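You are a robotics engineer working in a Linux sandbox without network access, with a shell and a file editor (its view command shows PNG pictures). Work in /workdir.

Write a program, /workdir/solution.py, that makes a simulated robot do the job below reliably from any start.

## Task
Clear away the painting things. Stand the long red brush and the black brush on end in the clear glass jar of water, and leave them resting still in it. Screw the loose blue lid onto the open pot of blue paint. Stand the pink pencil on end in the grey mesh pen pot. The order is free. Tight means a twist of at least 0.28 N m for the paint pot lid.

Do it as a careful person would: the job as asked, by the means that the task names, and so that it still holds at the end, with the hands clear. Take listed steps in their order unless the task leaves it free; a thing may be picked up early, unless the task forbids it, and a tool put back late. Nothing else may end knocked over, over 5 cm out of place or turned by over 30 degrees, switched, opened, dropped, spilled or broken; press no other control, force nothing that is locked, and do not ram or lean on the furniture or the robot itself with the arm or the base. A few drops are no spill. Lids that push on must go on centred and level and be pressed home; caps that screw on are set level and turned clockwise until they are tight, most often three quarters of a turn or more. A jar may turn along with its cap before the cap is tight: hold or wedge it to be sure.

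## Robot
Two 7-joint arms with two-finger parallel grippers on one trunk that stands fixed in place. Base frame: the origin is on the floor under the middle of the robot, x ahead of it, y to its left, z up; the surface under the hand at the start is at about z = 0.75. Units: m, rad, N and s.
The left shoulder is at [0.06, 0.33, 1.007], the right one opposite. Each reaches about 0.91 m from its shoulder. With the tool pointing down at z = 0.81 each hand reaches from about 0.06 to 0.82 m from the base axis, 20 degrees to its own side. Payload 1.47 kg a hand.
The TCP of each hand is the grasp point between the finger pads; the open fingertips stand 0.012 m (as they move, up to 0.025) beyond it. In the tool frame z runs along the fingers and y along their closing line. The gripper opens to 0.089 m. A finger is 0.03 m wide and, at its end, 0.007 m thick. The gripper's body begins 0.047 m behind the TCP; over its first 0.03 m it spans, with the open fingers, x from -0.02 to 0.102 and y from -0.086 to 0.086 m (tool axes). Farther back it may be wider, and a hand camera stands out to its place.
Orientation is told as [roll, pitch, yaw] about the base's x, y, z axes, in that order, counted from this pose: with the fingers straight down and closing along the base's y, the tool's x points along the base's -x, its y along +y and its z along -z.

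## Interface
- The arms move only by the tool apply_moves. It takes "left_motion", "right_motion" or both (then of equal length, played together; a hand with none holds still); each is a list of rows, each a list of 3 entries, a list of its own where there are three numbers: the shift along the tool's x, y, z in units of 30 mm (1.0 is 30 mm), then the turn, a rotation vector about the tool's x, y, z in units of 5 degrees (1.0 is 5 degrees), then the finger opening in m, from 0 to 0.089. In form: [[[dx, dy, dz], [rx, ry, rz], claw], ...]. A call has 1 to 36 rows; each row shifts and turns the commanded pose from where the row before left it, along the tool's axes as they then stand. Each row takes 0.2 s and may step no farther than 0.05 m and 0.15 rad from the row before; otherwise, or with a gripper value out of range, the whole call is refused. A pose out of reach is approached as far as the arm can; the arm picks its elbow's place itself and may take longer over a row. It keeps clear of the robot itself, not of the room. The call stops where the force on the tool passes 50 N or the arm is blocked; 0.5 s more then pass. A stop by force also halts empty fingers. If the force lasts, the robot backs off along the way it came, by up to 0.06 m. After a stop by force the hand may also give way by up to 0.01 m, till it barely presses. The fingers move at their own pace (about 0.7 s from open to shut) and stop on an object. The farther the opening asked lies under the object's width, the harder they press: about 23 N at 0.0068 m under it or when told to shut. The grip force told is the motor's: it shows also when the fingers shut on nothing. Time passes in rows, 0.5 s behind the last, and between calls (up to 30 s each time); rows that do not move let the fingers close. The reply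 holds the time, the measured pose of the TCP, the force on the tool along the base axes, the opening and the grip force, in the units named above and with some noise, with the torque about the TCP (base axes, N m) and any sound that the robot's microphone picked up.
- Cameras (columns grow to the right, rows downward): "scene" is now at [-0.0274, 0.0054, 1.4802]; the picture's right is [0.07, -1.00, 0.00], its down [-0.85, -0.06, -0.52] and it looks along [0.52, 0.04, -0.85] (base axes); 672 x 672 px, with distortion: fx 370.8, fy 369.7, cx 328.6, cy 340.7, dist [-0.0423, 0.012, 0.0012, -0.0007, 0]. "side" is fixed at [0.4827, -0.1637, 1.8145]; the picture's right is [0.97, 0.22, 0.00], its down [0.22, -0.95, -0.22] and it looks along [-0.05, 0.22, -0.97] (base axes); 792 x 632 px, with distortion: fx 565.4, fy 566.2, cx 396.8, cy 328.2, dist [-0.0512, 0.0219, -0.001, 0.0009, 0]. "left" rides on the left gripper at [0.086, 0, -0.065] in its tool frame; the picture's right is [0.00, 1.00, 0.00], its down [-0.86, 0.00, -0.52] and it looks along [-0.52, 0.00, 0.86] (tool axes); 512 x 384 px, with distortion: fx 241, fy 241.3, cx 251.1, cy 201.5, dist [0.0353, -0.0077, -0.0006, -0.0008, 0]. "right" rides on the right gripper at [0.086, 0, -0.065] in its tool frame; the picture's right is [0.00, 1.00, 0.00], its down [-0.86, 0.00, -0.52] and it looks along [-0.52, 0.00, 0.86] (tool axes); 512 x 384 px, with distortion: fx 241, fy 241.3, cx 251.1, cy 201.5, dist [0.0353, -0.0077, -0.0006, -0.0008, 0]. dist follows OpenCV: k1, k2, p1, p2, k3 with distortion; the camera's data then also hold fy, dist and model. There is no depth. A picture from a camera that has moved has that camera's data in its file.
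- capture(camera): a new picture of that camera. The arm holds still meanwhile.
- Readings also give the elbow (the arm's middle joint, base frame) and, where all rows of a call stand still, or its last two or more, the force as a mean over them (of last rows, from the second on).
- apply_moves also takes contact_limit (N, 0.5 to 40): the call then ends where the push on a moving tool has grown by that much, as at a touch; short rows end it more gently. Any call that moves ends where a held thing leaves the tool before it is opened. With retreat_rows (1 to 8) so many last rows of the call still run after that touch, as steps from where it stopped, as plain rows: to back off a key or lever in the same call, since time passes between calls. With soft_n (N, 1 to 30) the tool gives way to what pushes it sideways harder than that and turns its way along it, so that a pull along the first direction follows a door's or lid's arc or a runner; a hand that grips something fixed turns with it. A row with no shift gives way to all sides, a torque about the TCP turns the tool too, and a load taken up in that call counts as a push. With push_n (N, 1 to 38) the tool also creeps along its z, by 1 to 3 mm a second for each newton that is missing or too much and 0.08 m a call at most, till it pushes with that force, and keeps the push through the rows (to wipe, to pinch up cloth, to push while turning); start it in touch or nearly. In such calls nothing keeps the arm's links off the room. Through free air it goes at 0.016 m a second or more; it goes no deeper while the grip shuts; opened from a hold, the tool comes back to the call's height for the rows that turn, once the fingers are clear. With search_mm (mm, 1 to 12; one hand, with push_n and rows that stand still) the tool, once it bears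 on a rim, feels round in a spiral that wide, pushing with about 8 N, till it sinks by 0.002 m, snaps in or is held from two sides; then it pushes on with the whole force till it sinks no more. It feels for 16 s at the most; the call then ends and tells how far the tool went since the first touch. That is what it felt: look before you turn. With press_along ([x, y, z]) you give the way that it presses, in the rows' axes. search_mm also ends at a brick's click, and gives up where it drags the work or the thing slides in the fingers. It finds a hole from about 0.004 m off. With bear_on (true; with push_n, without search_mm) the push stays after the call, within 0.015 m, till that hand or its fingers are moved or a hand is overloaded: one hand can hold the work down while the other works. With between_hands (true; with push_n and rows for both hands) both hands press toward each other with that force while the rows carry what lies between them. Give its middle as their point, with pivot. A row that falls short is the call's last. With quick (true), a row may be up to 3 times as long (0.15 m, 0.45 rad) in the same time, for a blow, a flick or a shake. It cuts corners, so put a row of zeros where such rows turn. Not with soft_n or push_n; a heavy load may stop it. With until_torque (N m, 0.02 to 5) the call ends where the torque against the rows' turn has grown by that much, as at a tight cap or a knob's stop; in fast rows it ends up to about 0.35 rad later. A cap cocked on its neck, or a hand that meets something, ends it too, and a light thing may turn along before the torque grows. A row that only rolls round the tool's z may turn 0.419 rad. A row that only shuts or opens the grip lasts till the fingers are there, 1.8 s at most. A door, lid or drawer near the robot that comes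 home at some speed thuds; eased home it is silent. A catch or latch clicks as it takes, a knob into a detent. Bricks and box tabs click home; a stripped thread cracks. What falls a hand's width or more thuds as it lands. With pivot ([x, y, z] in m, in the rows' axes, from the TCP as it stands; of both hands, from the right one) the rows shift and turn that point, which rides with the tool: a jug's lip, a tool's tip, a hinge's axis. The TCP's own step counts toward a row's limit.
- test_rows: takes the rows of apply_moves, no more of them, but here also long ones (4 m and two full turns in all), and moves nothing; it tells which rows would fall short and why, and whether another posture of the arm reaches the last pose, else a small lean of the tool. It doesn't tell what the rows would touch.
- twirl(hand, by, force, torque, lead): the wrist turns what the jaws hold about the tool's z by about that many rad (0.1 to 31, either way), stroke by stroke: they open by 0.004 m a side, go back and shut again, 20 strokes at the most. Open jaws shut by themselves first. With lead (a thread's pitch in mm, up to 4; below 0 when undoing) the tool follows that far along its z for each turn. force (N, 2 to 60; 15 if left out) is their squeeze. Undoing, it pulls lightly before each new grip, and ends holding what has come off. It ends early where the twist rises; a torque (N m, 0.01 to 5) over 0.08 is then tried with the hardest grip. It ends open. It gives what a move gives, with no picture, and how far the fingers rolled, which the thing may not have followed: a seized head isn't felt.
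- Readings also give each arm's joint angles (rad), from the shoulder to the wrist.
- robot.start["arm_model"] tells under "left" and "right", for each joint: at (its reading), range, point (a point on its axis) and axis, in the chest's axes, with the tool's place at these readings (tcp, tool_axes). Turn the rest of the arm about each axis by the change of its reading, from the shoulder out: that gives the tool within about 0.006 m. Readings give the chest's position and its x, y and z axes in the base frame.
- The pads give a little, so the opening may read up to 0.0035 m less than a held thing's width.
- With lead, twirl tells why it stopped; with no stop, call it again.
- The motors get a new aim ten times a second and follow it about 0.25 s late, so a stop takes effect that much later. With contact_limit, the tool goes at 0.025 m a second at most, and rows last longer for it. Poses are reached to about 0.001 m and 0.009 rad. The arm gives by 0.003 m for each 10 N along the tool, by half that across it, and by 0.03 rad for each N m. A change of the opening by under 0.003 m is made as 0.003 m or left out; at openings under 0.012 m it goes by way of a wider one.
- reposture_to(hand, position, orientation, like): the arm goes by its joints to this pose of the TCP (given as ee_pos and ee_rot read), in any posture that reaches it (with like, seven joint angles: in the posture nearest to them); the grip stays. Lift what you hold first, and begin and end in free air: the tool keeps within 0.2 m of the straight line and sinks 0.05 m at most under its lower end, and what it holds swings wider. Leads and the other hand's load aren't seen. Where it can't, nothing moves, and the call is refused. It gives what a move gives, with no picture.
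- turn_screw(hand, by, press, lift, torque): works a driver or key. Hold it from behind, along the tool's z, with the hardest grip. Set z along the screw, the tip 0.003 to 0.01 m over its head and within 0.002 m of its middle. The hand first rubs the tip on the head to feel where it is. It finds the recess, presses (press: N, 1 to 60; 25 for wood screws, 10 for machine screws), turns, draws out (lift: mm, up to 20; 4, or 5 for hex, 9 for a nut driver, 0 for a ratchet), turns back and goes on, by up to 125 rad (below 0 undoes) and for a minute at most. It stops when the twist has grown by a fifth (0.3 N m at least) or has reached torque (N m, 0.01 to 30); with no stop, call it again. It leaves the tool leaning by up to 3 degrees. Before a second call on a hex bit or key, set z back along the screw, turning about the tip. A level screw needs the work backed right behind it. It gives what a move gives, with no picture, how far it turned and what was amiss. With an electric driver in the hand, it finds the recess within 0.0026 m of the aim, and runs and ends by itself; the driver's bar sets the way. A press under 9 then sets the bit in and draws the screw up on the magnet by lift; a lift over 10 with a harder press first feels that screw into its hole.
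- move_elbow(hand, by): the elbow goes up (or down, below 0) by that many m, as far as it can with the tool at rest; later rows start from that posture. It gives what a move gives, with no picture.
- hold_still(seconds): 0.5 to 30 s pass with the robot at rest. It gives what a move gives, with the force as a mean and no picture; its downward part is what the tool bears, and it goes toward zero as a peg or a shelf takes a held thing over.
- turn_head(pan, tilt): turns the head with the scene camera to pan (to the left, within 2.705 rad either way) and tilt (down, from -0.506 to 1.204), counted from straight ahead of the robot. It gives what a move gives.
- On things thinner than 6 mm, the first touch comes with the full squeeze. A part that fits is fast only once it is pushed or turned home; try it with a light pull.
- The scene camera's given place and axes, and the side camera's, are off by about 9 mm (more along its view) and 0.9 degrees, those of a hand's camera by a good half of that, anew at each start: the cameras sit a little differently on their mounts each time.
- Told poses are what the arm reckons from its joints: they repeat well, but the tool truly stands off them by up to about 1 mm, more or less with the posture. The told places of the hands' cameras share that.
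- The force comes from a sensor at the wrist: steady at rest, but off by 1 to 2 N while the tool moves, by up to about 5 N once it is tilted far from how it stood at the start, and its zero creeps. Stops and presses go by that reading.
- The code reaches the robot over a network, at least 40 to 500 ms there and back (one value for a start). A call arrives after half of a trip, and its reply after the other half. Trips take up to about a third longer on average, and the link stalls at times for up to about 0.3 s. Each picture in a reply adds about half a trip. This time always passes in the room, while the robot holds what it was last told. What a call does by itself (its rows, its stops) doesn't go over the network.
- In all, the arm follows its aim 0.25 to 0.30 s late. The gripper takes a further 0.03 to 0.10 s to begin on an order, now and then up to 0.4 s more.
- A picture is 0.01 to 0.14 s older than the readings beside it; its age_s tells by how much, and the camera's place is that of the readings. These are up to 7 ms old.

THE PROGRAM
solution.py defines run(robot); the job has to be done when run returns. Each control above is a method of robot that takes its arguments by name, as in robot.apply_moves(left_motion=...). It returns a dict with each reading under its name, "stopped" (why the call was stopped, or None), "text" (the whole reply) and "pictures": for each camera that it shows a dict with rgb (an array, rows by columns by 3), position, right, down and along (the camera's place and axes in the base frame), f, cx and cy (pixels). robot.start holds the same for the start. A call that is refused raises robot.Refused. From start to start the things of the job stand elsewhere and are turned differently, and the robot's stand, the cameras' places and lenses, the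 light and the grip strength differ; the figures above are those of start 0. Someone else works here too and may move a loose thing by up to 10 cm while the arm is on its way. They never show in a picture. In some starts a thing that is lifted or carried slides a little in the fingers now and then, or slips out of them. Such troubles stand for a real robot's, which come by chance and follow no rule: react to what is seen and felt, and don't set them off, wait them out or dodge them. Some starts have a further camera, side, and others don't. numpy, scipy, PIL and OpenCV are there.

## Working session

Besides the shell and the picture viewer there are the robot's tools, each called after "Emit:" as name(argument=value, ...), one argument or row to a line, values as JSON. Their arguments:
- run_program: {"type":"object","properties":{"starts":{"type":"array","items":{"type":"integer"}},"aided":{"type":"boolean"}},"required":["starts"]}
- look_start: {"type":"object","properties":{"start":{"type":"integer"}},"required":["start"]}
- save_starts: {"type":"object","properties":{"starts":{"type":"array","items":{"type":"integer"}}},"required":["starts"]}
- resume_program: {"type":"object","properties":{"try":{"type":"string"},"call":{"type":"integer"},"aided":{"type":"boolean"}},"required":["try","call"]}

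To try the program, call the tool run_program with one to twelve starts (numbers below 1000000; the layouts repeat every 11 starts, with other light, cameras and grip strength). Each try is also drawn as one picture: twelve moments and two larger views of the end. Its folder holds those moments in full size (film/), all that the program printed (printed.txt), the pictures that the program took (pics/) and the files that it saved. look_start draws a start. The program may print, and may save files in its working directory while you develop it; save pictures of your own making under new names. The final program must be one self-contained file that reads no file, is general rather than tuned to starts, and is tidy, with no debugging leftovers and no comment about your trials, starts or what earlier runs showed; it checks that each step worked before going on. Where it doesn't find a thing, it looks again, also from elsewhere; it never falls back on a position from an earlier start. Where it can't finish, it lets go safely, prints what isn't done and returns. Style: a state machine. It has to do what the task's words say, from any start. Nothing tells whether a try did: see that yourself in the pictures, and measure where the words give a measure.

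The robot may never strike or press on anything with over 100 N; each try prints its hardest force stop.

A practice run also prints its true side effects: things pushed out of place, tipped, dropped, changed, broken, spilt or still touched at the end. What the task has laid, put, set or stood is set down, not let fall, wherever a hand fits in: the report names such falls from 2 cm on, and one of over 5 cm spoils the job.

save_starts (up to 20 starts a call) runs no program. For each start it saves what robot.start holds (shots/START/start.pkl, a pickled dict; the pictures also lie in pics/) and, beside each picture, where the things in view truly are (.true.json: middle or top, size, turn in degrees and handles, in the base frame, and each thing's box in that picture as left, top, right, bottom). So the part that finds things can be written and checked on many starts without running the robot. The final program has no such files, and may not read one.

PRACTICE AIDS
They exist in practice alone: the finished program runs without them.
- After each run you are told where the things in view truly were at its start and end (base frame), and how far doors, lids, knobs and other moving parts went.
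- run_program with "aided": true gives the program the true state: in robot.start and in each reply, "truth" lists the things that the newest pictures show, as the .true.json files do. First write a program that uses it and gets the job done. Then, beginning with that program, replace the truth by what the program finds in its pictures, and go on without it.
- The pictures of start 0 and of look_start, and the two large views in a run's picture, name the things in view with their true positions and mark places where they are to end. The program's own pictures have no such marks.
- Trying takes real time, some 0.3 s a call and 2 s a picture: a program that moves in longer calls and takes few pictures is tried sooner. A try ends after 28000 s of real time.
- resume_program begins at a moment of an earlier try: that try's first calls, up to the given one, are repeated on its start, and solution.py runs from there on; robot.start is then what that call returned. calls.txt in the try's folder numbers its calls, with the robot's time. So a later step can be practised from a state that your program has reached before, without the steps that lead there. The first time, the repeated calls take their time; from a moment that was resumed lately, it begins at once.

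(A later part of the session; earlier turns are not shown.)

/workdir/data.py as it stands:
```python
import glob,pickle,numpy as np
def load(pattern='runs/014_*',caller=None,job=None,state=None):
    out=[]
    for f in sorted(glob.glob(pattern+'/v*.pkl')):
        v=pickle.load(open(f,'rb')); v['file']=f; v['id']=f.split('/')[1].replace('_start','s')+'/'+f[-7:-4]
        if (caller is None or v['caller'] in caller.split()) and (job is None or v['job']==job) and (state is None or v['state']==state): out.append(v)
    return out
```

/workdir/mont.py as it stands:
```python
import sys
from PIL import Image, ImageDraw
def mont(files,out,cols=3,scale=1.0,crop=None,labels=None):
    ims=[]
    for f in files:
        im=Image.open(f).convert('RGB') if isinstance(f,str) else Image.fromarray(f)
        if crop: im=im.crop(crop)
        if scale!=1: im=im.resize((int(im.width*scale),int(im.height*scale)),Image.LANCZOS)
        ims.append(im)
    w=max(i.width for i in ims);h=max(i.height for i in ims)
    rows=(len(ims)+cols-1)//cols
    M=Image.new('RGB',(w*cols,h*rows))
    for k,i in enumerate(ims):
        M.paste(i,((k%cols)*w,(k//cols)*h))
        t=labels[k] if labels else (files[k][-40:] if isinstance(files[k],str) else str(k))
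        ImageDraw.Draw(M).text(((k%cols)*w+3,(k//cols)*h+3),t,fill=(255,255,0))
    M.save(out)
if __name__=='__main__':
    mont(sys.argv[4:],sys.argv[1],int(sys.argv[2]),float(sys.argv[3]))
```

```bash
cd /workdir && cat src/55_stickfinding.py src/70_handling.py
```

```text
# ----------------------------------------------------------------------- finding sticks

SHADES = {"pink": (0.03, 0.09, 0.42), "red": (-0.5, -0.43, 0.41), "black": (-0.88, 0.31, 0.01),
          "metal": (-0.15, 0.29, 0.0), "hair": (-0.47, -0.34, -0.04)}
Pattern = namedtuple("Pattern", "places radii shades weights")


def pattern(name, parts):
    """Probes along a stick's parts, and past its ends, where nothing like its handle may be.

    A part has a start and an end (shares of the length), a radius at each (shares of the largest) and a shade."""
    length, radius = STICKS[name].length, STICKS[name].radius
    rows = [(place * length, size * radius, *SHADES[shade], 1.0) for start, end, first, last, shade in parts
            for place, size in np.linspace((start, first), (end, last), 1 + math.ceil((end - start) * length / 0.005))]
    rows += [(place, *rows[-1][1:5], -1.0) for past in (0.003, 0.008, 0.014) for place in (-past, length + past)]
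    rows = np.array(rows)
    return Pattern(rows[:, 0], rows[:, 1], rows[:, 2:5] / SHADE_SPREAD, rows[:, 5] / np.sum(rows[:, 5] > 0))


def brush_parts(handle):
    return ((0.04, 0.10, 0.4, 0.6, "hair"), (0.125, 0.24, 0.6, 0.72, "metal"),
            (0.26, 0.39, 0.8, 1.0, handle), (0.415, 0.99, 1.0, 0.42, handle))


PATTERNS = {
    "pencil": pattern("pencil", ((0.013, 0.027, 0.15, 0.2, "pink"), (0.127, 0.987, 1.0, 1.0, "pink"))),
    "black brush": pattern("black brush", brush_parts("black")),
    "red brush": pattern("red brush", brush_parts("red")),
}


def is_red(shades):
    return shades[..., 2:] > 0.4 * SHADES["red"][2] / SHADE_SPREAD[2]


def stick_match(view, name, feet, directions, flipped=False):
    """How much better a stick in each of these places explains the picture than its surroundings do; 1 at most."""
    places, radii, shades, weights = PATTERNS[name]
    points = feet[:, None] + (STICKS[name].length - places if flipped else places)[:, None] * directions[:, None]
    pixels = view.project(points)
    normals = unit(view.project(points + 0.001 * directions[:, None]) - pixels)[..., ::-1] * (-1, 1)
    half = (radii * view.focal[0] / np.maximum(view.camera.local(points)[..., 2], 0.03))[..., None]
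    inside, left, right = sample(view.shades, pixels + np.multiply.outer((0, -1, 1), (1.15 * half + 3) * normals))
    shown = view.shows(points, pixels)
    if name == "black brush":
        # The red brush may lean right beside it or in front of it.
        left, right = np.where(is_red(left), right, left), np.where(is_red(right), left, right)
        shown &= ~is_red(inside)[..., 0]
    cover = erf(half / 1.9)
    expected = cover * shades + (1 - cover) * (left + right) / 2
    dim = expected + 0.7 * cover * np.abs(directions[:, None, 2:]) * SHADOW
    within = np.minimum(*(segment_distance(inside, expected, lit) for lit in (glaring(expected), dim))) ** 2
    without = segment_distance(inside, left, right) ** 2
    doubt = 1.2 + 0.5 * np.sum((left - right) ** 2, axis=-1)
    evidence = np.maximum((without - within) / (without + within + doubt), np.where(weights > 0, -0.3, 0.0))
    return (evidence * shown) @ weights


def stick_sighting(name, scores, feet, directions):
    k = scores.argmax()
    return Sighting(scores[k], Stick(feet[k], feet[k] + STICKS[name].length * directions[k]))


def handle_spots(view, name):
    """Places on the table where something narrow has the handle's shade, the likeliest first."""
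    shade = PATTERNS[name].shades[-1]
    likeness = 1 - segment_distance(cv2.blur(view.shades, (2, 2)), shade, glaring(shade)) / np.linalg.norm(shade)
    narrow = cv2.morphologyEx(np.maximum(likeness, 0), cv2.MORPH_TOPHAT, np.ones((17, 17)))
    pixels = np.argwhere(narrow > 0.3)[np.argsort(-narrow[narrow > 0.3]), ::-1]
    spots = view.on_level(pixels, STICKS[name].radius)
    spots = spots[on_table(spots) & view.shows(spots, pixels)]
    return spots[np.sort(np.unique(np.round(spots / 0.006), axis=0, return_index=True)[1])]


def lying(name, rows):
    """The feet and directions of sticks on the table, from rows of their middles and headings."""
    directions = np.column_stack([np.cos(rows[:, 2]), np.sin(rows[:, 2]), np.zeros(len(rows))])
    middles = np.column_stack([rows[:, :2], np.full(len(rows), TABLE + 0.85 * STICKS[name].radius)])
    return middles - directions * STICKS[name].length / 2, directions


def find_lying(view, name, near=None, least=0.45):
    """The best sighting of the stick on the table, if need be not far from where it was, or None."""
    def match(rows, kind=name):
        return stick_match(view, kind, *lying(kind, rows)) * on_table(rows)

    spots = handle_spots(view, name)
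    if near is not None:
        spots = spots[segment_distance(spots, *near) < FARTHEST_MOVE]
    if not len(spots):
        return None
    rows = np.array([(*spot[:2], angle) for spot in spots[:250] for angle in around(6)])
    _, lines = climb(match, best_few(match(rows), rows, (0.015, 0.015, 0.3), 8), (0.0015, 0.0015, 0.025), 4)
    lines = [np.array([(x + by * math.cos(angle), y + by * math.sin(angle), angle + turn)
                       for by in np.arange(-0.09, 0.09, 0.002) for turn in (0, math.pi)]) for x, y, angle in lines]
    lines = [rows for rows in lines if max(STICKS, key=lambda kind: match(rows, kind).max()) == name]
    if not lines:
        return None
    rows = np.vstack(lines)
    scores, rows = climb(match, best_few(match(rows), rows, (0.004, 0.004, 0.1), 6), (0.001, 0.001, 0.012), 6)
    seen = stick_sighting(name, scores, *lying(name, rows))
    return seen if seen.score > least else None


def standing_match(views, name, feet, directions):
    """The views' sum of stick_match. The pencil may stand on either end."""
    return np.max([sum(stick_match(view, name, feet, directions, flipped) for view in views)
                   for flipped in (False, True)[:1 + STICKS[name].either_end]], axis=0)


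def find_standing(views, name, xy, least=0.25):
    """The stick as it best fits all the views if it stands in its vessel at that place, or None."""
    vessel = ROUNDS[STICKS[name].vessel]
    room = vessel.bore - 0.5 * STICKS[name].radius

    def standing(rows):
        offsets = rows.reshape(-1, 2, 2)
        offsets = room * offsets / np.maximum(np.linalg.norm(offsets, axis=2, keepdims=True), 1.0)
        feet, mouths = (at_height(xy, height) + offsets[:, k] @ np.eye(3)[:2]
                        for k, height in enumerate((vessel.floor, vessel.height)))
        return feet, unit(mouths - feet)

    def match(rows):
        feet, directions = standing(rows)
        return standing_match(views, name, feet, directions) - 0.2 * (directions[:, 2] - 0.85)

    feet = np.vstack([ring(0.0, 1.0, 24), ring(0.0, 0.6, 14), ring(0.0, 0.25, 5)])[:, :2]
    rows = np.array([(*foot, *mouth) for foot in feet for mouth in ring(0.0, 0.95, 60)[:, :2]])
    scores, rows = climb(match, best_few(match(rows), rows, 0.3, 6), (0.12, 0.12, 0.07, 0.07), 6)
    seen = stick_sighting(name, scores, *standing(rows))
    return seen if seen.score > least else None


def find_held(view, name, tool, guess, flipped, least=0.17):
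    """The stick between the fingers of the hand at that pose, in its tool frame, or None. It may have slid."""
    def held(rows):
        directions = np.column_stack([np.cos(rows[:, 0]), np.zeros(len(rows)), np.sin(rows[:, 0])])
        return np.outer(rows[:, 1], UP) - rows[:, 2:] * directions, directions

    def match(rows):
        feet, directions = held(rows)
        return (stick_match(view, name, tool.world(feet), directions @ tool.R.T, flipped)
                - 0.5 * np.linalg.norm(feet - guess.foot, axis=1))

    grip = -guess.foot[0] / guess.direction[0]
    rows = np.array([(angle, depth, grip) for angle in np.radians(np.arange(-60, 61, 1.5))
                     for depth in np.arange(0.0, 0.029, 0.002)])
    _, rows = climb(match, best_few(match(rows), rows, (0.1, 0.006, 1), 5), (0.015, 0.001, 0), 3)
    rows = np.vstack([rows + (0, 0, by) for by in np.arange(-0.03, 0.031, 0.002)])
    scores, rows = climb(match, best_few(match(rows), rows, (0.05, 0.004, 0.004), 4), (0.01, 0.001, 0.001), 5)
    seen = stick_sighting(name, scores, *held(rows))
    return seen if seen.score > least else None
# ----------------------------------------------------------------------------- handling

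HOVER = 0.125
# How far a hand leans where it hovers over a thing and where it grasps it.
Lean = namedtuple("Lean", "up down")


class Handling:
    """What the work on the lid and the work on the sticks have in common."""

    def __init__(self, body, scene, planner, eyes):
        self.body, self.scene, self.planner, self.eyes = body, scene, planner, eyes

    def reach_for(self, name, routes, arms=None):
        """Hovers over the thing with one of the arms and looks, anew if it has moved. Returns the arm and its way."""
        for _ in range(4):
            choice = routes()
            plans = [self.planner.plans(arm, choice) for arm in arms or self.body.arms.values()]
            if not any(plans):
                return None, None
            plans = min(filter(None, plans), key=lambda found: found[0].cost)
            arm = plans[0].arm
            self.planner.park(self.body.other(arm))
            plan = self.planner.begin(plans, f"reach the {name}")
            self.eyes.locate(self.eyes.take(arm), name)
            for route in routes():
                distance, angle = route.poses[-1].gap(plan.route.poses[-1])
                if route.detail == plan.route.detail and route.cost < math.inf and distance < 0.02 and angle < 0.2:
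                    return arm, route
        raise Setback(f"the {name} does not stay in one place")

    def lay_down(self, arm):
        """Lays what the hand holds on a free stretch of the table, if it can be in reach of both arms."""
        load, far_shoulder = arm.load, self.body.other(arm).kinematics.shoulder
        height = (load.balls[:, 2] + load.balls[:, 3]).max()
        spots = [(x, y) for x in np.arange(0.47, 0.68, 0.03) for y in np.arange(-0.42, 0.43, 0.03)]
        routes = []
        for angle in around(30):
            R = tool_axes(-UP, heading(angle))
            places = np.array([at_height(spot, height) for spot in spots])
            thing, hand = place_balls(load.balls, places, R), place_balls(arm.shape(), places, R)
            gap = self.scene.clearance(hand, ("table",))
            cost = (squeeze(gap, 0.04) + squeeze(self.scene.clearance(thing, ("table",)), 0.08)
                    + 4 * np.linalg.norm(places - arm.pose.p, axis=1) + 0.3 * arm.pose.gap(Pose(places, R))[1]
                    + 8 * np.maximum(0.0, np.linalg.norm((places - far_shoulder)[:, :2], axis=1) - 0.68))
            free = (gap > 0.015) & (self.scene.clutter_gap(thing) > 0.012) & (thing[..., 0].min(axis=1) > NEAR_EDGE)
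            routes += [Route(cost[i], [Pose(places[i] + HOVER * UP, R), Pose(places[i], R)], None)
                       for i in np.flatnonzero(free)]
        hover, down = self.planner.begin(self.planner.plans(arm, routes), f"lay the {load.name} down").route.poses
        self.eyes.refresh(self.eyes.take(arm))
        if self.scene.tightness(arm.shape(), [hover, down], 0.004, 0.004, ("table",)) == math.inf:
            raise Setback("the free place is taken")
        if not arm.feel(down.shifted(-0.03 * UP), step=0.005):
            raise Setback(f"the {load.name} does not meet the table")
        arm.release(arm.opening + 0.014)
        arm.go(hover)
        arm.set_fingers(WIDE_OPEN)

    def let_go(self, arm):
        """As a last resort, lowers what the hand holds where it is and opens only once it is borne."""
        start = arm.pose
        if arm.feel(Pose(at_height(start.p, 0.0), start.R), step=0.005):
            arm.release(arm.opening + 0.014)
            arm.move(start)

    def withdraw(self, arm):
        """Takes a hand up to free air, backwards first if that is the freer way."""
        start = arm.pose
        rise = max(0.0, TABLE + 0.22 - start.p[2]) * UP
        if arm.load is None:
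            arm.set_fingers(max(arm.claw, arm.opening + 0.012 * arm.holds()))
            ways = [[start.backed(by), start.backed(by).shifted(rise)] for by in (0.0, 0.04, 0.08)]
        else:
            ways = [[start.shifted(rise + 0.04 * UP * (abs(start.R[2, 2]) < 0.9))]]

        def room(way):
            path = subdivide([start] + way, 0.01, 0.1)
            balls = place_balls(arm.shape(), np.array([a.p for a in path]), start.R)
            gaps = np.minimum(self.scene.clearance(balls), gap_between(balls, self.body.other(arm).balls()))
            return np.minimum(gaps - 0.01, 0.0).sum() + 10 * min(gaps[-1] - 0.03, 0.0)

        way = max(ways, key=room)
        if start.gap(way[-1])[0] > 0.001:
            arm.move(*way, step=0.01, contact_limit=10)
        if arm.load is None:
            arm.set_fingers(WIDE_OPEN)
```

```bash
cd /workdir && cat src/60_eyes.py src/90_machine.py; cat v/m6.py; ls runs | grep 024
```

```text
# ------------------------------------------------------------------------------ looking

SURVEY_SPOTS = ((0.55, 0.28), (0.56, 0.04), (0.56, -0.08), (0.53, -0.33))
MORE_SURVEY_SPOTS = ((0.47, 0.44), (0.66, 0.20), (0.45, 0.10), (0.45, -0.16), (0.66, -0.22), (0.47, -0.48))
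CALIBRATION_POSES = (
    (0, 0.000, 0.000, 0.155), (45, 0.055, 0.070, 0.155), (90, 0.000, 0.000, 0.270),
    (135, 0.055, -0.070, 0.155), (180, 0.000, 0.000, 0.155),
)
SAFE_HEIGHT = 0.14


class Eyes:
    """Takes pictures with the hands' cameras and keeps the scene up to date from them."""

    def __init__(self, body, scene, planner):
        self.body, self.scene, self.planner = body, scene, planner
        self.corrections = {}

    def take(self, arm):
        picture = self.body.robot.capture(camera=arm.name)["pictures"][arm.name]
        own = place_balls(hand_balls(round(arm.opening, 3)), *arm.pose)[:-CAMERA_BALLS]
        other = self.body.other(arm)
        others = other.balls()[:None if other.load is None else -len(other.load.balls)]
        return View(picture, self.corrections.get(arm.name, np.zeros(6)), np.vstack([own, others]))

    def look_down(self, arm, spot, height=0.39):
        self.planner.park(self.body.other(arm))
        routes = [Route(0.02 * lean, [viewpoint(at_height(spot, 0), height, rad(90 - lean), math.pi, roll)], None)
                  for lean in (0, 12, 26) for roll in around(45)]
        self.planner.begin(self.planner.plans(arm, routes), "look down at the table")
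        return self.take(arm)

    def look_across(self, arm, vessel, stick, across, keep_off, tried):
        """A view of the vessel and the stick over it, from a place not yet tried. None if no place is in reach."""
        kind, xy = ROUNDS[vessel], self.scene.rounds[vessel]
        points = np.vstack([ring(at_height(xy, FACES[vessel].height), kind.radius, 6),
                            stick.point(np.linspace(0.0, 0.095, 6))])
        in_the_way = np.vstack([self.body.other(arm).balls()[:LINK_BALLS + len(hand_balls(0.0))],
                                self.scene.balls((vessel,))])
        routes = []
        for distance, elevation, azimuth, roll in itertools.product(
                (0.26, 0.33, 0.4, 0.48, 0.55), (38, 50), around(15), around(90)):
            pose = viewpoint(at_height(xy, kind.height + 0.01), distance, rad(elevation), azimuth, roll)
            hand = place_balls(hand_balls(WIDE_OPEN), *pose)
            if self.scene.clearance(hand) < 0.03 or gap_between(hand, keep_off) < 0.04:
                continue
            cost = 8 * np.mean(unseen(pose, points, np.vstack([in_the_way, hand[:-CAMERA_BALLS]])))
            cost += 4 * sum(np.linalg.norm(pose.world(CAMERA_PLACE) - place) < 0.12 for place in tried)
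            cost += 2.5 * (1.0 - abs(heading(azimuth) @ across)) + 4 * distance + 0.015 * elevation
            routes.append(Route(cost, [pose], None))
        plans = self.planner.plans(arm, routes, most=120, tries=8, keep_off=keep_off)
        return self.planner.try_to_begin(plans) and self.take(arm)

    def calibrate(self, arm):
        """Finds how the camera sits on its mount, from pictures of the lid from several sides."""
        spots = [spot for spot in SURVEY_SPOTS + MORE_SURVEY_SPOTS if spot[1] * arm.side > -0.1]
        for spot in sorted(spots, key=lambda spot: abs(spot[1])):
            lid = find_round(self.look_down(arm, spot), "lid")
            if lid:
                break
        else:
            raise Setback("the lid is nowhere to be seen")
        target, routes = at_height(lid.place, 0.0), []
        inward = unit(np.cross(UP, (arm.kinematics.shoulder - target) * (1, 1, 0)))
        for lean, first in itertools.product(np.radians([0, 18, 36]), around(15)):
            poses = []
            for turn, *offset in CALIBRATION_POSES:
                R = rotation(lean * inward) @ tool_axes(-UP, heading(first - rad(turn)))
                pose = Pose(target - R @ offset, R)
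                height = lowest(place_balls(hand_balls(WIDE_OPEN), *pose)) - TABLE
                poses.append(pose.backed(max(0.0, SAFE_HEIGHT - height) / math.cos(lean)))
            routes.append(Route(2 * lean, poses, None))
        plan = self.planner.begin(self.planner.plans(arm, routes, most=72), "look at the lid")
        views = []
        for pose in plan.route.poses:
            arm.go(pose)
            views.append(self.take(arm))
        correction = fit_mount(views, lid.place)
        if correction is None:
            raise Setback("the pictures of the lid do not agree")
        self.corrections[arm.name] = correction

    def survey(self):
        """Looks the table over, from more places if a thing is missing, and sets up the scene anew."""
        views, rounds, sticks = [], {}, {}
        for spots in (SURVEY_SPOTS, None, MORE_SURVEY_SPOTS):
            if spots is None:
                spots = [rounds[name] for name in {STICKS[name].vessel for name in STICKS if name not in sticks}
                         if name in rounds]
            views += [self.look_down(self.body.arms["left" if spot[1] > 0 else "right"], spot) for spot in spots]
            rounds = read_rounds(views, self.scene.rounds)
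            sticks = {name: seen.place for name in STICKS if (seen := read_stick(views, name, rounds))}
            if len(sticks) == len(STICKS) and len(rounds) + ("closed pot" in rounds) == 4:
                break
        self.scene.rounds, self.scene.sticks = rounds, sticks
        self.scene.clutter = Clutter(views, self.scene)

    def refresh(self, view, needed=None):
        """Follows the loose things in view to where they are now. Returns whether the needed one is seen."""
        found = False
        for name, xy in self.scene.rounds.items():
            seen = find_round(view, name, xy, 0.48 if name == needed else 0.7)
            if seen and (name == needed or np.linalg.norm(seen.place - xy) > 0.01):
                self.scene.move_round(name, seen.place)
                found |= name == needed
        for name, stick in self.scene.sticks.items():
            seen = not stick.stands and find_lying(view, name, stick, 0.42 if name == needed else 0.62)
            if seen and lies_free(seen.place, self.scene.rounds):
                self.scene.sticks[name] = seen.place
                found |= name == needed
        return found

    def locate(self, view, name):
        if not self.refresh(view, name):
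            raise Setback(f"the {name} is not where it was")
# ------------------------------------------------------------------------ state machine

JOBS = {
    "lid": "screw the lid tight onto the paint pot",
    "pencil": "stand the pencil in the pen pot",
    "black brush": "stand the black brush in the jar",
    "red brush": "stand the red brush in the jar",
}
MOST_ATTEMPTS = 9
MOST_SETBACKS = 36
State = enum.Enum("State", """
    CALIBRATE SURVEY CHOOSE
    TAKE_LID TURN_LID_OVER SEAT_LID START_THREAD TIGHTEN
    INSPECT_LID TAKE_LID_OFF SHIFT_POT RETURN_POT
    TAKE_STICK SHIFT_STICK STAND_STICK CHECK_STICK
    RECOVER FINISH LET_GO DONE""")
LAST_RESORT = {State.FINISH: State.LET_GO, State.LET_GO: State.DONE}


class ClearAway:
    """The job as a state machine. Each state is a method that returns the next state."""

    def __init__(self, robot):
        self.robot, self.body, self.scene = robot, Body(robot), Scene()
        self.planner = Planner(self.body, self.scene)
        self.eyes = Eyes(self.body, self.scene, self.planner)
        parts = self.body, self.scene, self.planner, self.eyes
        self.lid, self.sticks = LidWork(*parts), StickWork(*parts)
        self.done, self.attempts, self.setbacks = set(), Counter(), 0
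        self.job = self.arm = self.route = self.pot_home = None
        self.threaded = self.just_surveyed = False

    def run(self):
        state = State.CALIBRATE
        while state is not State.DONE:
            try:
                state = getattr(self, state.name.lower())()
            except (Setback, self.robot.Refused, ArithmeticError, LookupError, ValueError, cv2.error) as trouble:
                print(f"{state.name}: {trouble}")
                self.setbacks += 1
                state = LAST_RESORT.get(state, State.RECOVER if self.setbacks < MOST_SETBACKS else State.FINISH)
        for job, words in JOBS.items():
            print("done:" if job in self.done else "NOT DONE:", words)

    def calibrate(self):
        for arm in self.body.arms.values():
            if arm.name not in self.eyes.corrections and self.attempts[arm.name] < 3:
                self.attempts[arm.name] += 1
                self.eyes.calibrate(arm)
        return State.SURVEY

    def survey(self):
        self.eyes.survey()
        for name in STICKS:
            standing = name in self.scene.sticks and self.scene.sticks[name].stands
            (self.done.add if standing else self.done.discard)(name)
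        if "closed pot" not in self.scene.rounds:
            self.done.discard("lid")
            self.threaded = False
        self.just_surveyed = True
        return State.CHOOSE

    def choose(self):
        rounds, sticks = self.scene.rounds, self.scene.sticks
        left = [job for job in JOBS if job not in self.done and self.attempts[job] < MOST_ATTEMPTS]
        just_surveyed, self.just_surveyed = self.just_surveyed, False
        pot_away = self.pot_home is not None and self.lid.pot_name in rounds
        if pot_away and "lid" not in left and self.attempts["pot"] < 3:
            return State.RETURN_POT
        if not left:
            return State.FINISH if just_surveyed else State.SURVEY
        self.job = min(left, key=lambda job: self.attempts[job] // 3)
        self.planner.variety = 0.3 * min(self.attempts[self.job], 3)
        self.attempts[self.job] += 1
        if self.job == "lid" and "closed pot" in rounds:
            return State.INSPECT_LID
        if self.job == "lid" and "lid" in rounds and "open pot" in rounds:
            return State.TAKE_LID
        if self.job in sticks and STICKS[self.job].vessel in rounds:
            return State.TAKE_STICK
        raise Setback(f"did not find what it takes to {JOBS[self.job]}")

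    def take_lid(self):
        seaters = self.lid.seaters(self.scene.rounds["open pot"])
        if not seaters:
            return State.SHIFT_POT
        self.arm, upturned = self.lid.take(seaters)
        return State.TURN_LID_OVER if upturned else State.SEAT_LID

    def turn_lid_over(self):
        self.arm = self.lid.turn_over(self.arm)
        return State.SEAT_LID

    def seat_lid(self):
        self.route = self.lid.seat(self.arm)
        return State.START_THREAD

    def start_thread(self):
        self.lid.start_thread(self.arm, self.route)
        self.threaded = True
        return State.TIGHTEN

    def tighten(self):
        twist = self.lid.tighten()
        if twist is None:
            return State.SHIFT_POT
        print(f"the lid is tight at a twist of {twist:.2f} N m")
        self.done.add("lid")
        return State.CHOOSE

    def inspect_lid(self):
        self.arm, self.route = self.lid.hover_over_lid_on_pot()
        if self.arm is None:
            return State.TIGHTEN if self.threaded else State.SHIFT_POT
        if not self.lid.sits_right(self.arm):
            return State.TAKE_LID_OFF
        if self.threaded:
            return State.TIGHTEN
        self.lid.grip_on_pot(self.arm, self.route)
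        return State.START_THREAD

    def take_lid_off(self):
        self.lid.take_off(self.arm, self.route)
        return State.SURVEY

    def shift_pot(self):
        if self.pot_home is None:
            self.pot_home = self.scene.rounds[self.lid.pot_name]
        self.lid.move_pot(self.lid.roomy_place())
        return State.CHOOSE

    def return_pot(self):
        self.attempts["pot"] += 1
        if np.linalg.norm(self.scene.rounds[self.lid.pot_name] - self.pot_home) > 0.035:
            self.lid.move_pot(self.pot_home)
        self.pot_home = None
        return State.CHOOSE

    def take_stick(self):
        self.arm = self.sticks.take(self.job)
        return State.STAND_STICK if self.arm else State.SHIFT_STICK

    def shift_stick(self):
        self.sticks.shift(self.job)
        return State.SURVEY

    def stand_stick(self):
        self.sticks.stand(self.arm)
        return State.CHECK_STICK

    def check_stick(self):
        self.sticks.check(self.job)
        self.done.add(self.job)
        return State.CHOOSE

    def recover(self):
        """Gets both hands up and empty, so that the table can be looked over afresh."""
        arms = sorted(self.body.arms.values(), key=lambda arm: (arm.load is not None, -arm.pose.p[2]))
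        for arm in arms:
            arm.aim = arm.pose
            if not arm.holds():
                arm.load = None
            self.sticks.withdraw(arm)
        for arm in arms:
            if arm.load:
                self.planner.park(self.body.other(arm))
                self.sticks.lay_down(arm)
        return State.CALIBRATE

    def finish(self):
        self.recover()
        for arm in self.body.arms.values():
            self.planner.park(arm)
        self.body.rest(2.0)
        return State.DONE

    def let_go(self):
        for arm in self.body.arms.values():
            if arm.load and arm.holds():
                self.sticks.let_go(arm)
        return State.DONE


def run(robot):
    ClearAway(robot).run()
import sys; sys.path.insert(0,'/workdir')
from dev import *
import re
ims=[];lab=[]
for d in sorted(glob.glob('runs/02[234]_*')):
    L=open(d+'/log.txt').read().split('\n')
    for i,l in enumerate(L):
        m=re.search(r'find_held (none|[0-9.]+)',l)
        if m and (m[1]=='none' or float(m[1])<0.25):
            n=int(re.search(r'view (\d+)',L[i-1])[1]); v=pickle.load(open(d+'/v%03d.pkl'%n,'rb')); v['id']='x/%d'%n
            w=mk(v); a=v['arms'][OTHER[v['hand']]]; name,pl=a['load']; P=Pose(a['p'],a['R']); g=Stick(*pl)
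            s=find_held(w,name,P,g,False,-1)
            ims.append(crop(w,P.world(g.point(0.07)),100,2.5,[(w.project(P.world(np.array(g))),(0,255,0)),(w.project(P.world(np.array(s.place))),(255,0,0))])); lab.append('%s %d %s %.2f %s'%(d[5:],n,name,s.score,np.round(1e3*(s.place.foot-g.foot))))
mont(ims,'v/a.png',3,1.0,labels=lab)
024_start1001
024_start10019
024_start11021
024_start2003
024_start3005
024_start4007
024_start5009
024_start6011
024_start7013
024_start8015
024_start9017
```

```bash
cd /workdir && grep -n "" runs/024_start3005/log.txt | sed -n '1,200p' | cut -c1-170 | awk 'NR>60' | head -120; cat dev.py
```

```text
61: 198.4    view 26 left _insert call 132
62: 204.4 CHECK_STICK pencil call 136 cpu 17
63: 206.6    view 27 left check call 138
64: 206.6    view 28 right check call 139
65: 206.6        find_standing 1.50 [0.7, 0.79]
66: 209.5    view 29 left check call 141
67: 209.5    view 30 right check call 142
68: 209.5        find_standing 1.50 [0.7, 0.8]
69: 209.5 CHOOSE pencil call 142 cpu 18
70: 209.5 TAKE_STICK black brush call 142 cpu 18
71: 215.4    plan reach_for right n 6 rank 0 cost 0.49 route 0.00 [0.116 0.    0.    0.   ]
72: 215.4    view 31 right reach_for call 146
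73: 215.4        refresh black brush True black brush [-1.3  3.6  0. ]
74: 225.4        touch sank 13.6 calls 3 F [-0.8  0.   2.8] at [ -3.6 -25. ]
75: 228.2 STAND_STICK black brush call 153 cpu 19
76: 233.8    plan stand right n 70 rank 0 cost 1.41 route 0.89 [1.3963 0.     0.    ]
77: 238.0    plan look_across left n 51 rank 0 cost 1.97 route 1.62 [ 0.5548 -0.0053  0.95  ]
78: 238.0    view 32 left look_across call 159
79: 238.0        find_held none
80: 238.0        refresh jar True jar [ 1.4 -0.3]
81: 245.2    plan stand right n 65 rank 0 cost 1.47 route 0.89 [1.0472 0.     0.    ]
82: 249.5    plan look_across left n 34 rank 0 cost 2.38 route 1.95 [ 0.5584 -0.0027  0.95  ]
83: 249.5    view 33 left look_across call 165
84: 249.5        find_held none
85: 249.5        refresh jar True jar [ 0.2 -0.6]
86: 256.2    refused reposture_to it found no way there; nothing moved
87: 261.8    plan stand right n 59 rank 0 cost 1.47 route 0.89 [0.3491 0.     0.    ]
88: 267.0    plan look_across left n 35 rank 0 cost 2.42 route 2.21 [0.5647 0.0905 1.0772]
89: 267.0    view 34 left look_across call 174
90: 267.0        find_held 0.18 foot-guess [30.3  0.  -1.8]
91: 267.0        refresh jar True jar [-0.5  0.5]
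92: 270.4    noplan stand 0 [] []
93: 270.4 !! Setback('found no way to the jar')
94: 270.4 RECOVER black brush call 175 cpu 27
95: 279.2    plan lay_down right n 38 rank 0 cost 2.17 route 1.64 [0.56   0.06   0.8984]
96: 279.2    view 35 right lay_down call 181
97: 279.2        refresh None False
98: 290.4 CALIBRATE black brush call 185 cpu 27
99: 290.4 SURVEY black brush call 185 cpu 27
100: 294.7    view 36 left look_down call 188
101: 297.2    view 37 left look_down call 190
102: 302.6    view 38 right look_down call 193
103: 305.1    view 39 right look_down call 195
104: 305.1    scene jar [ 0.667 -0.09 ] pen pot [ 0.604 -0.33 ] closed pot [ 0.553 -0.063] | pencil [ 0.609 -0.324]UP black brush [0.62  0.097] red brush [0.624 0.241]
105: 305.1 CHOOSE black brush call 195 cpu 35
106: 305.1 TAKE_STICK black brush call 195 cpu 35
107: 316.4    plan reach_for left n 6 rank 0 cost 0.74 route 0.22 [0.116 0.    0.    0.   ]
108: 316.4    view 40 left reach_for call 199
109: 316.4        refresh black brush True black brush [-3.9 -2.9  0. ]
110: 327.5        touch sank 12.6 calls 3 F [0.  0.6 2.4] at [ -0.  -11.5]
111: 330.5 STAND_STICK black brush call 206 cpu 36
112: 336.6    plan stand left n 61 rank 0 cost 1.50 route 0.82 [4.8869 0.     0.    ]
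113: 342.1    plan look_across right n 47 rank 0 cost 2.28 route 1.92 [ 0.5016 -0.1882  0.9931]
114: 342.1    view 41 right look_across call 211
115: 342.1        find_held 0.62 foot-guess [ 1.7  0.  -3.4]
116: 342.1        refresh jar True jar [-0.1  0.5]
117: 350.6    view 42 right _insert call 216
118: 356.8 CHECK_STICK black brush call 220 cpu 38
119: 358.9    view 43 left check call 222
120: 358.9    view 44 right check call 223
121: 358.9        find_standing 0.97 [0.55, 0.42]
122: 361.7    view 45 left check call 225
123: 361.7    view 46 right check call 226
124: 361.7        find_standing 0.97 [0.55, 0.42]
125: 361.7 CHOOSE black brush call 226 cpu 39
126: 361.7 TAKE_STICK red brush call 226 cpu 39
127: 369.0    plan reach_for left n 6 rank 0 cost 0.44 route 0.00 [0.126 0.    0.    0.   ]
128: 369.0    view 47 left reach_for call 230
129: 369.0        refresh red brush True red brush [0.2 0.2 0. ]
130: 378.8        touch sank 13.0 calls 3 F [-0.1  1.4  1.8] at [ -0. -30.]
131: 381.9 STAND_STICK red brush call 237 cpu 39
132: 386.3    plan stand left n 19 rank 0 cost 2.09 route 1.36 [ 4.8869 -0.014   0.    ]
133: 392.4    plan look_across right n 41 rank 0 cost 2.11 route 1.62 [ 0.5547 -0.1734  0.95  ]
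134: 392.4    view 48 right look_across call 243
135: 392.4        find_held 0.48 foot-guess [ 2.6  0.  -4. ]
136: 392.4        refresh jar True jar [0.1 0.4]
137: 400.8    view 49 right _insert call 248
138: 407.2 CHECK_STICK red brush call 252 cpu 41
139: 409.3    view 50 left check call 254
140: 409.3    view 51 right check call 255
141: 409.3        find_standing 1.35 [0.64, 0.72]
142: 412.1    view 52 left check call 257
143: 412.1    view 53 right check call 258
144: 412.1        find_standing 1.35 [0.67, 0.68]
145: 412.1 CHOOSE red brush call 258 cpu 42
146: 412.1 SURVEY red brush call 258 cpu 42
147: 421.5    view 54 left look_down call 262
148: 424.4    view 55 left look_down call 264
149: 429.2    view 56 right look_down call 267
150: 431.1    view 57 right look_down call 269
151: 431.1    scene jar [ 0.669 -0.089] pen pot [ 0.603 -0.329] closed pot [ 0.553 -0.063] | pencil [ 0.613 -0.32 ]UP black brush [ 0.679 -0.11 ]UP red brush [ 0.669 -0.1
152: 431.1 CHOOSE red brush call 269 cpu 48
153: 431.1 FINISH red brush call 269 cpu 48
154: 431.1 RECOVER red brush call 269 cpu 48
155: 446.3 END cpu 48
import glob,pickle,os,sys,time
for f in sorted(glob.glob('/workdir/src/*.py')): exec(compile(open(f).read(),f,'exec'))
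from data import load
from mont import mont
np.set_printoptions(precision=4, suppress=True, linewidth=160)
CORR=pickle.load(open('/workdir/corr.pkl','rb')) if os.path.exists('/workdir/corr.pkl') else {}
def mk(v,corr=True):
    c=CORR.get((v['id'].split('/')[0],v['hand']),v.get('correction')) if corr else None
    w=View(v['picture'],np.zeros(6) if c is None else c,v['balls']); w.truth=v['truth']; w.rgb=v['picture']['rgb']; return w
def grey(a,lo,hi): return np.repeat((np.clip((a-lo)/(hi-lo),0,1)*255).astype(np.uint8)[...,None],3,2)
def draw(img,px,col=(0,255,0),s=1):
    for p in np.reshape(px,(-1,2)): cv2.circle(img,(int(round((p[0]+.5)*s-.5)),int(round((p[1]+.5)*s-.5))),1,col,-1)
def crop(w,centre,half,s,pts=(),img=None):
    c=np.round(w.project(np.array(centre))).astype(int); im=np.pad(w.rgb if img is None else img,((400,400),(400,400),(0,0)))
    c=np.clip(c,-200,[700,580])
    im=cv2.resize(im[c[1]+400-half:c[1]+400+half,c[0]+400-half:c[0]+400+half],None,fx=s,fy=s,interpolation=cv2.INTER_CUBIC)
    for px,col in pts: draw(im,px-c+half,col,s)
    return im
def true_lying(t,name):
    if t is None or t['foot_top_z'][1]>0.765: return None
    d=heading(rad(t['yaw']))*STICKS[name].length/2; c=at_height(t['centre'],STICKS[name].radius)
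    return Stick(c+d,c-d)
np.set_printoptions(legacy='1.25')
```

```bash
cd /workdir && cat > v/m7.py <<'E'
import sys; sys.path.insert(0,'/workdir')
from dev import *
d='runs/024_start3005'
ims=[];lab=[]
for n in (31,32,35,39):
    v=pickle.load(open(d+'/v%03d.pkl'%n,'rb')); ims.append(v['picture']['rgb']); lab.append(str(n))
mont(ims,'v/a.png',2,1.4,labels=lab)
E
python3 v/m7.py; sed -n '144,156p' runs/024_start3005/calls.txt | cut -c1-220; grep -n "" runs/024_start3005/log.txt | sed -n '1,60p' | cut -c1-200 | grep -i "scene"
```

```text
144 215.4 s reposture_to
145 215.6 s test_rows
146 215.7 s capture
147 217.9 s apply_moves
148 219.6 s apply_moves
149 220.9 s apply_moves
150 224.2 s apply_moves
151 225.4 s apply_moves
152 226.7 s apply_moves
153 228.2 s apply_moves
154 230.3 s reposture_to
155 232.8 s reposture_to
156 233.8 s reposture_to
23:  53.4    scene jar [ 0.667 -0.089] pen pot [ 0.604 -0.332] open pot [ 0.554 -0.061] lid [0.549 0.1  ] | pencil [ 0.747 -0.197] black brush [ 0.632 -0.516] red brush [0.625 0.238]
```

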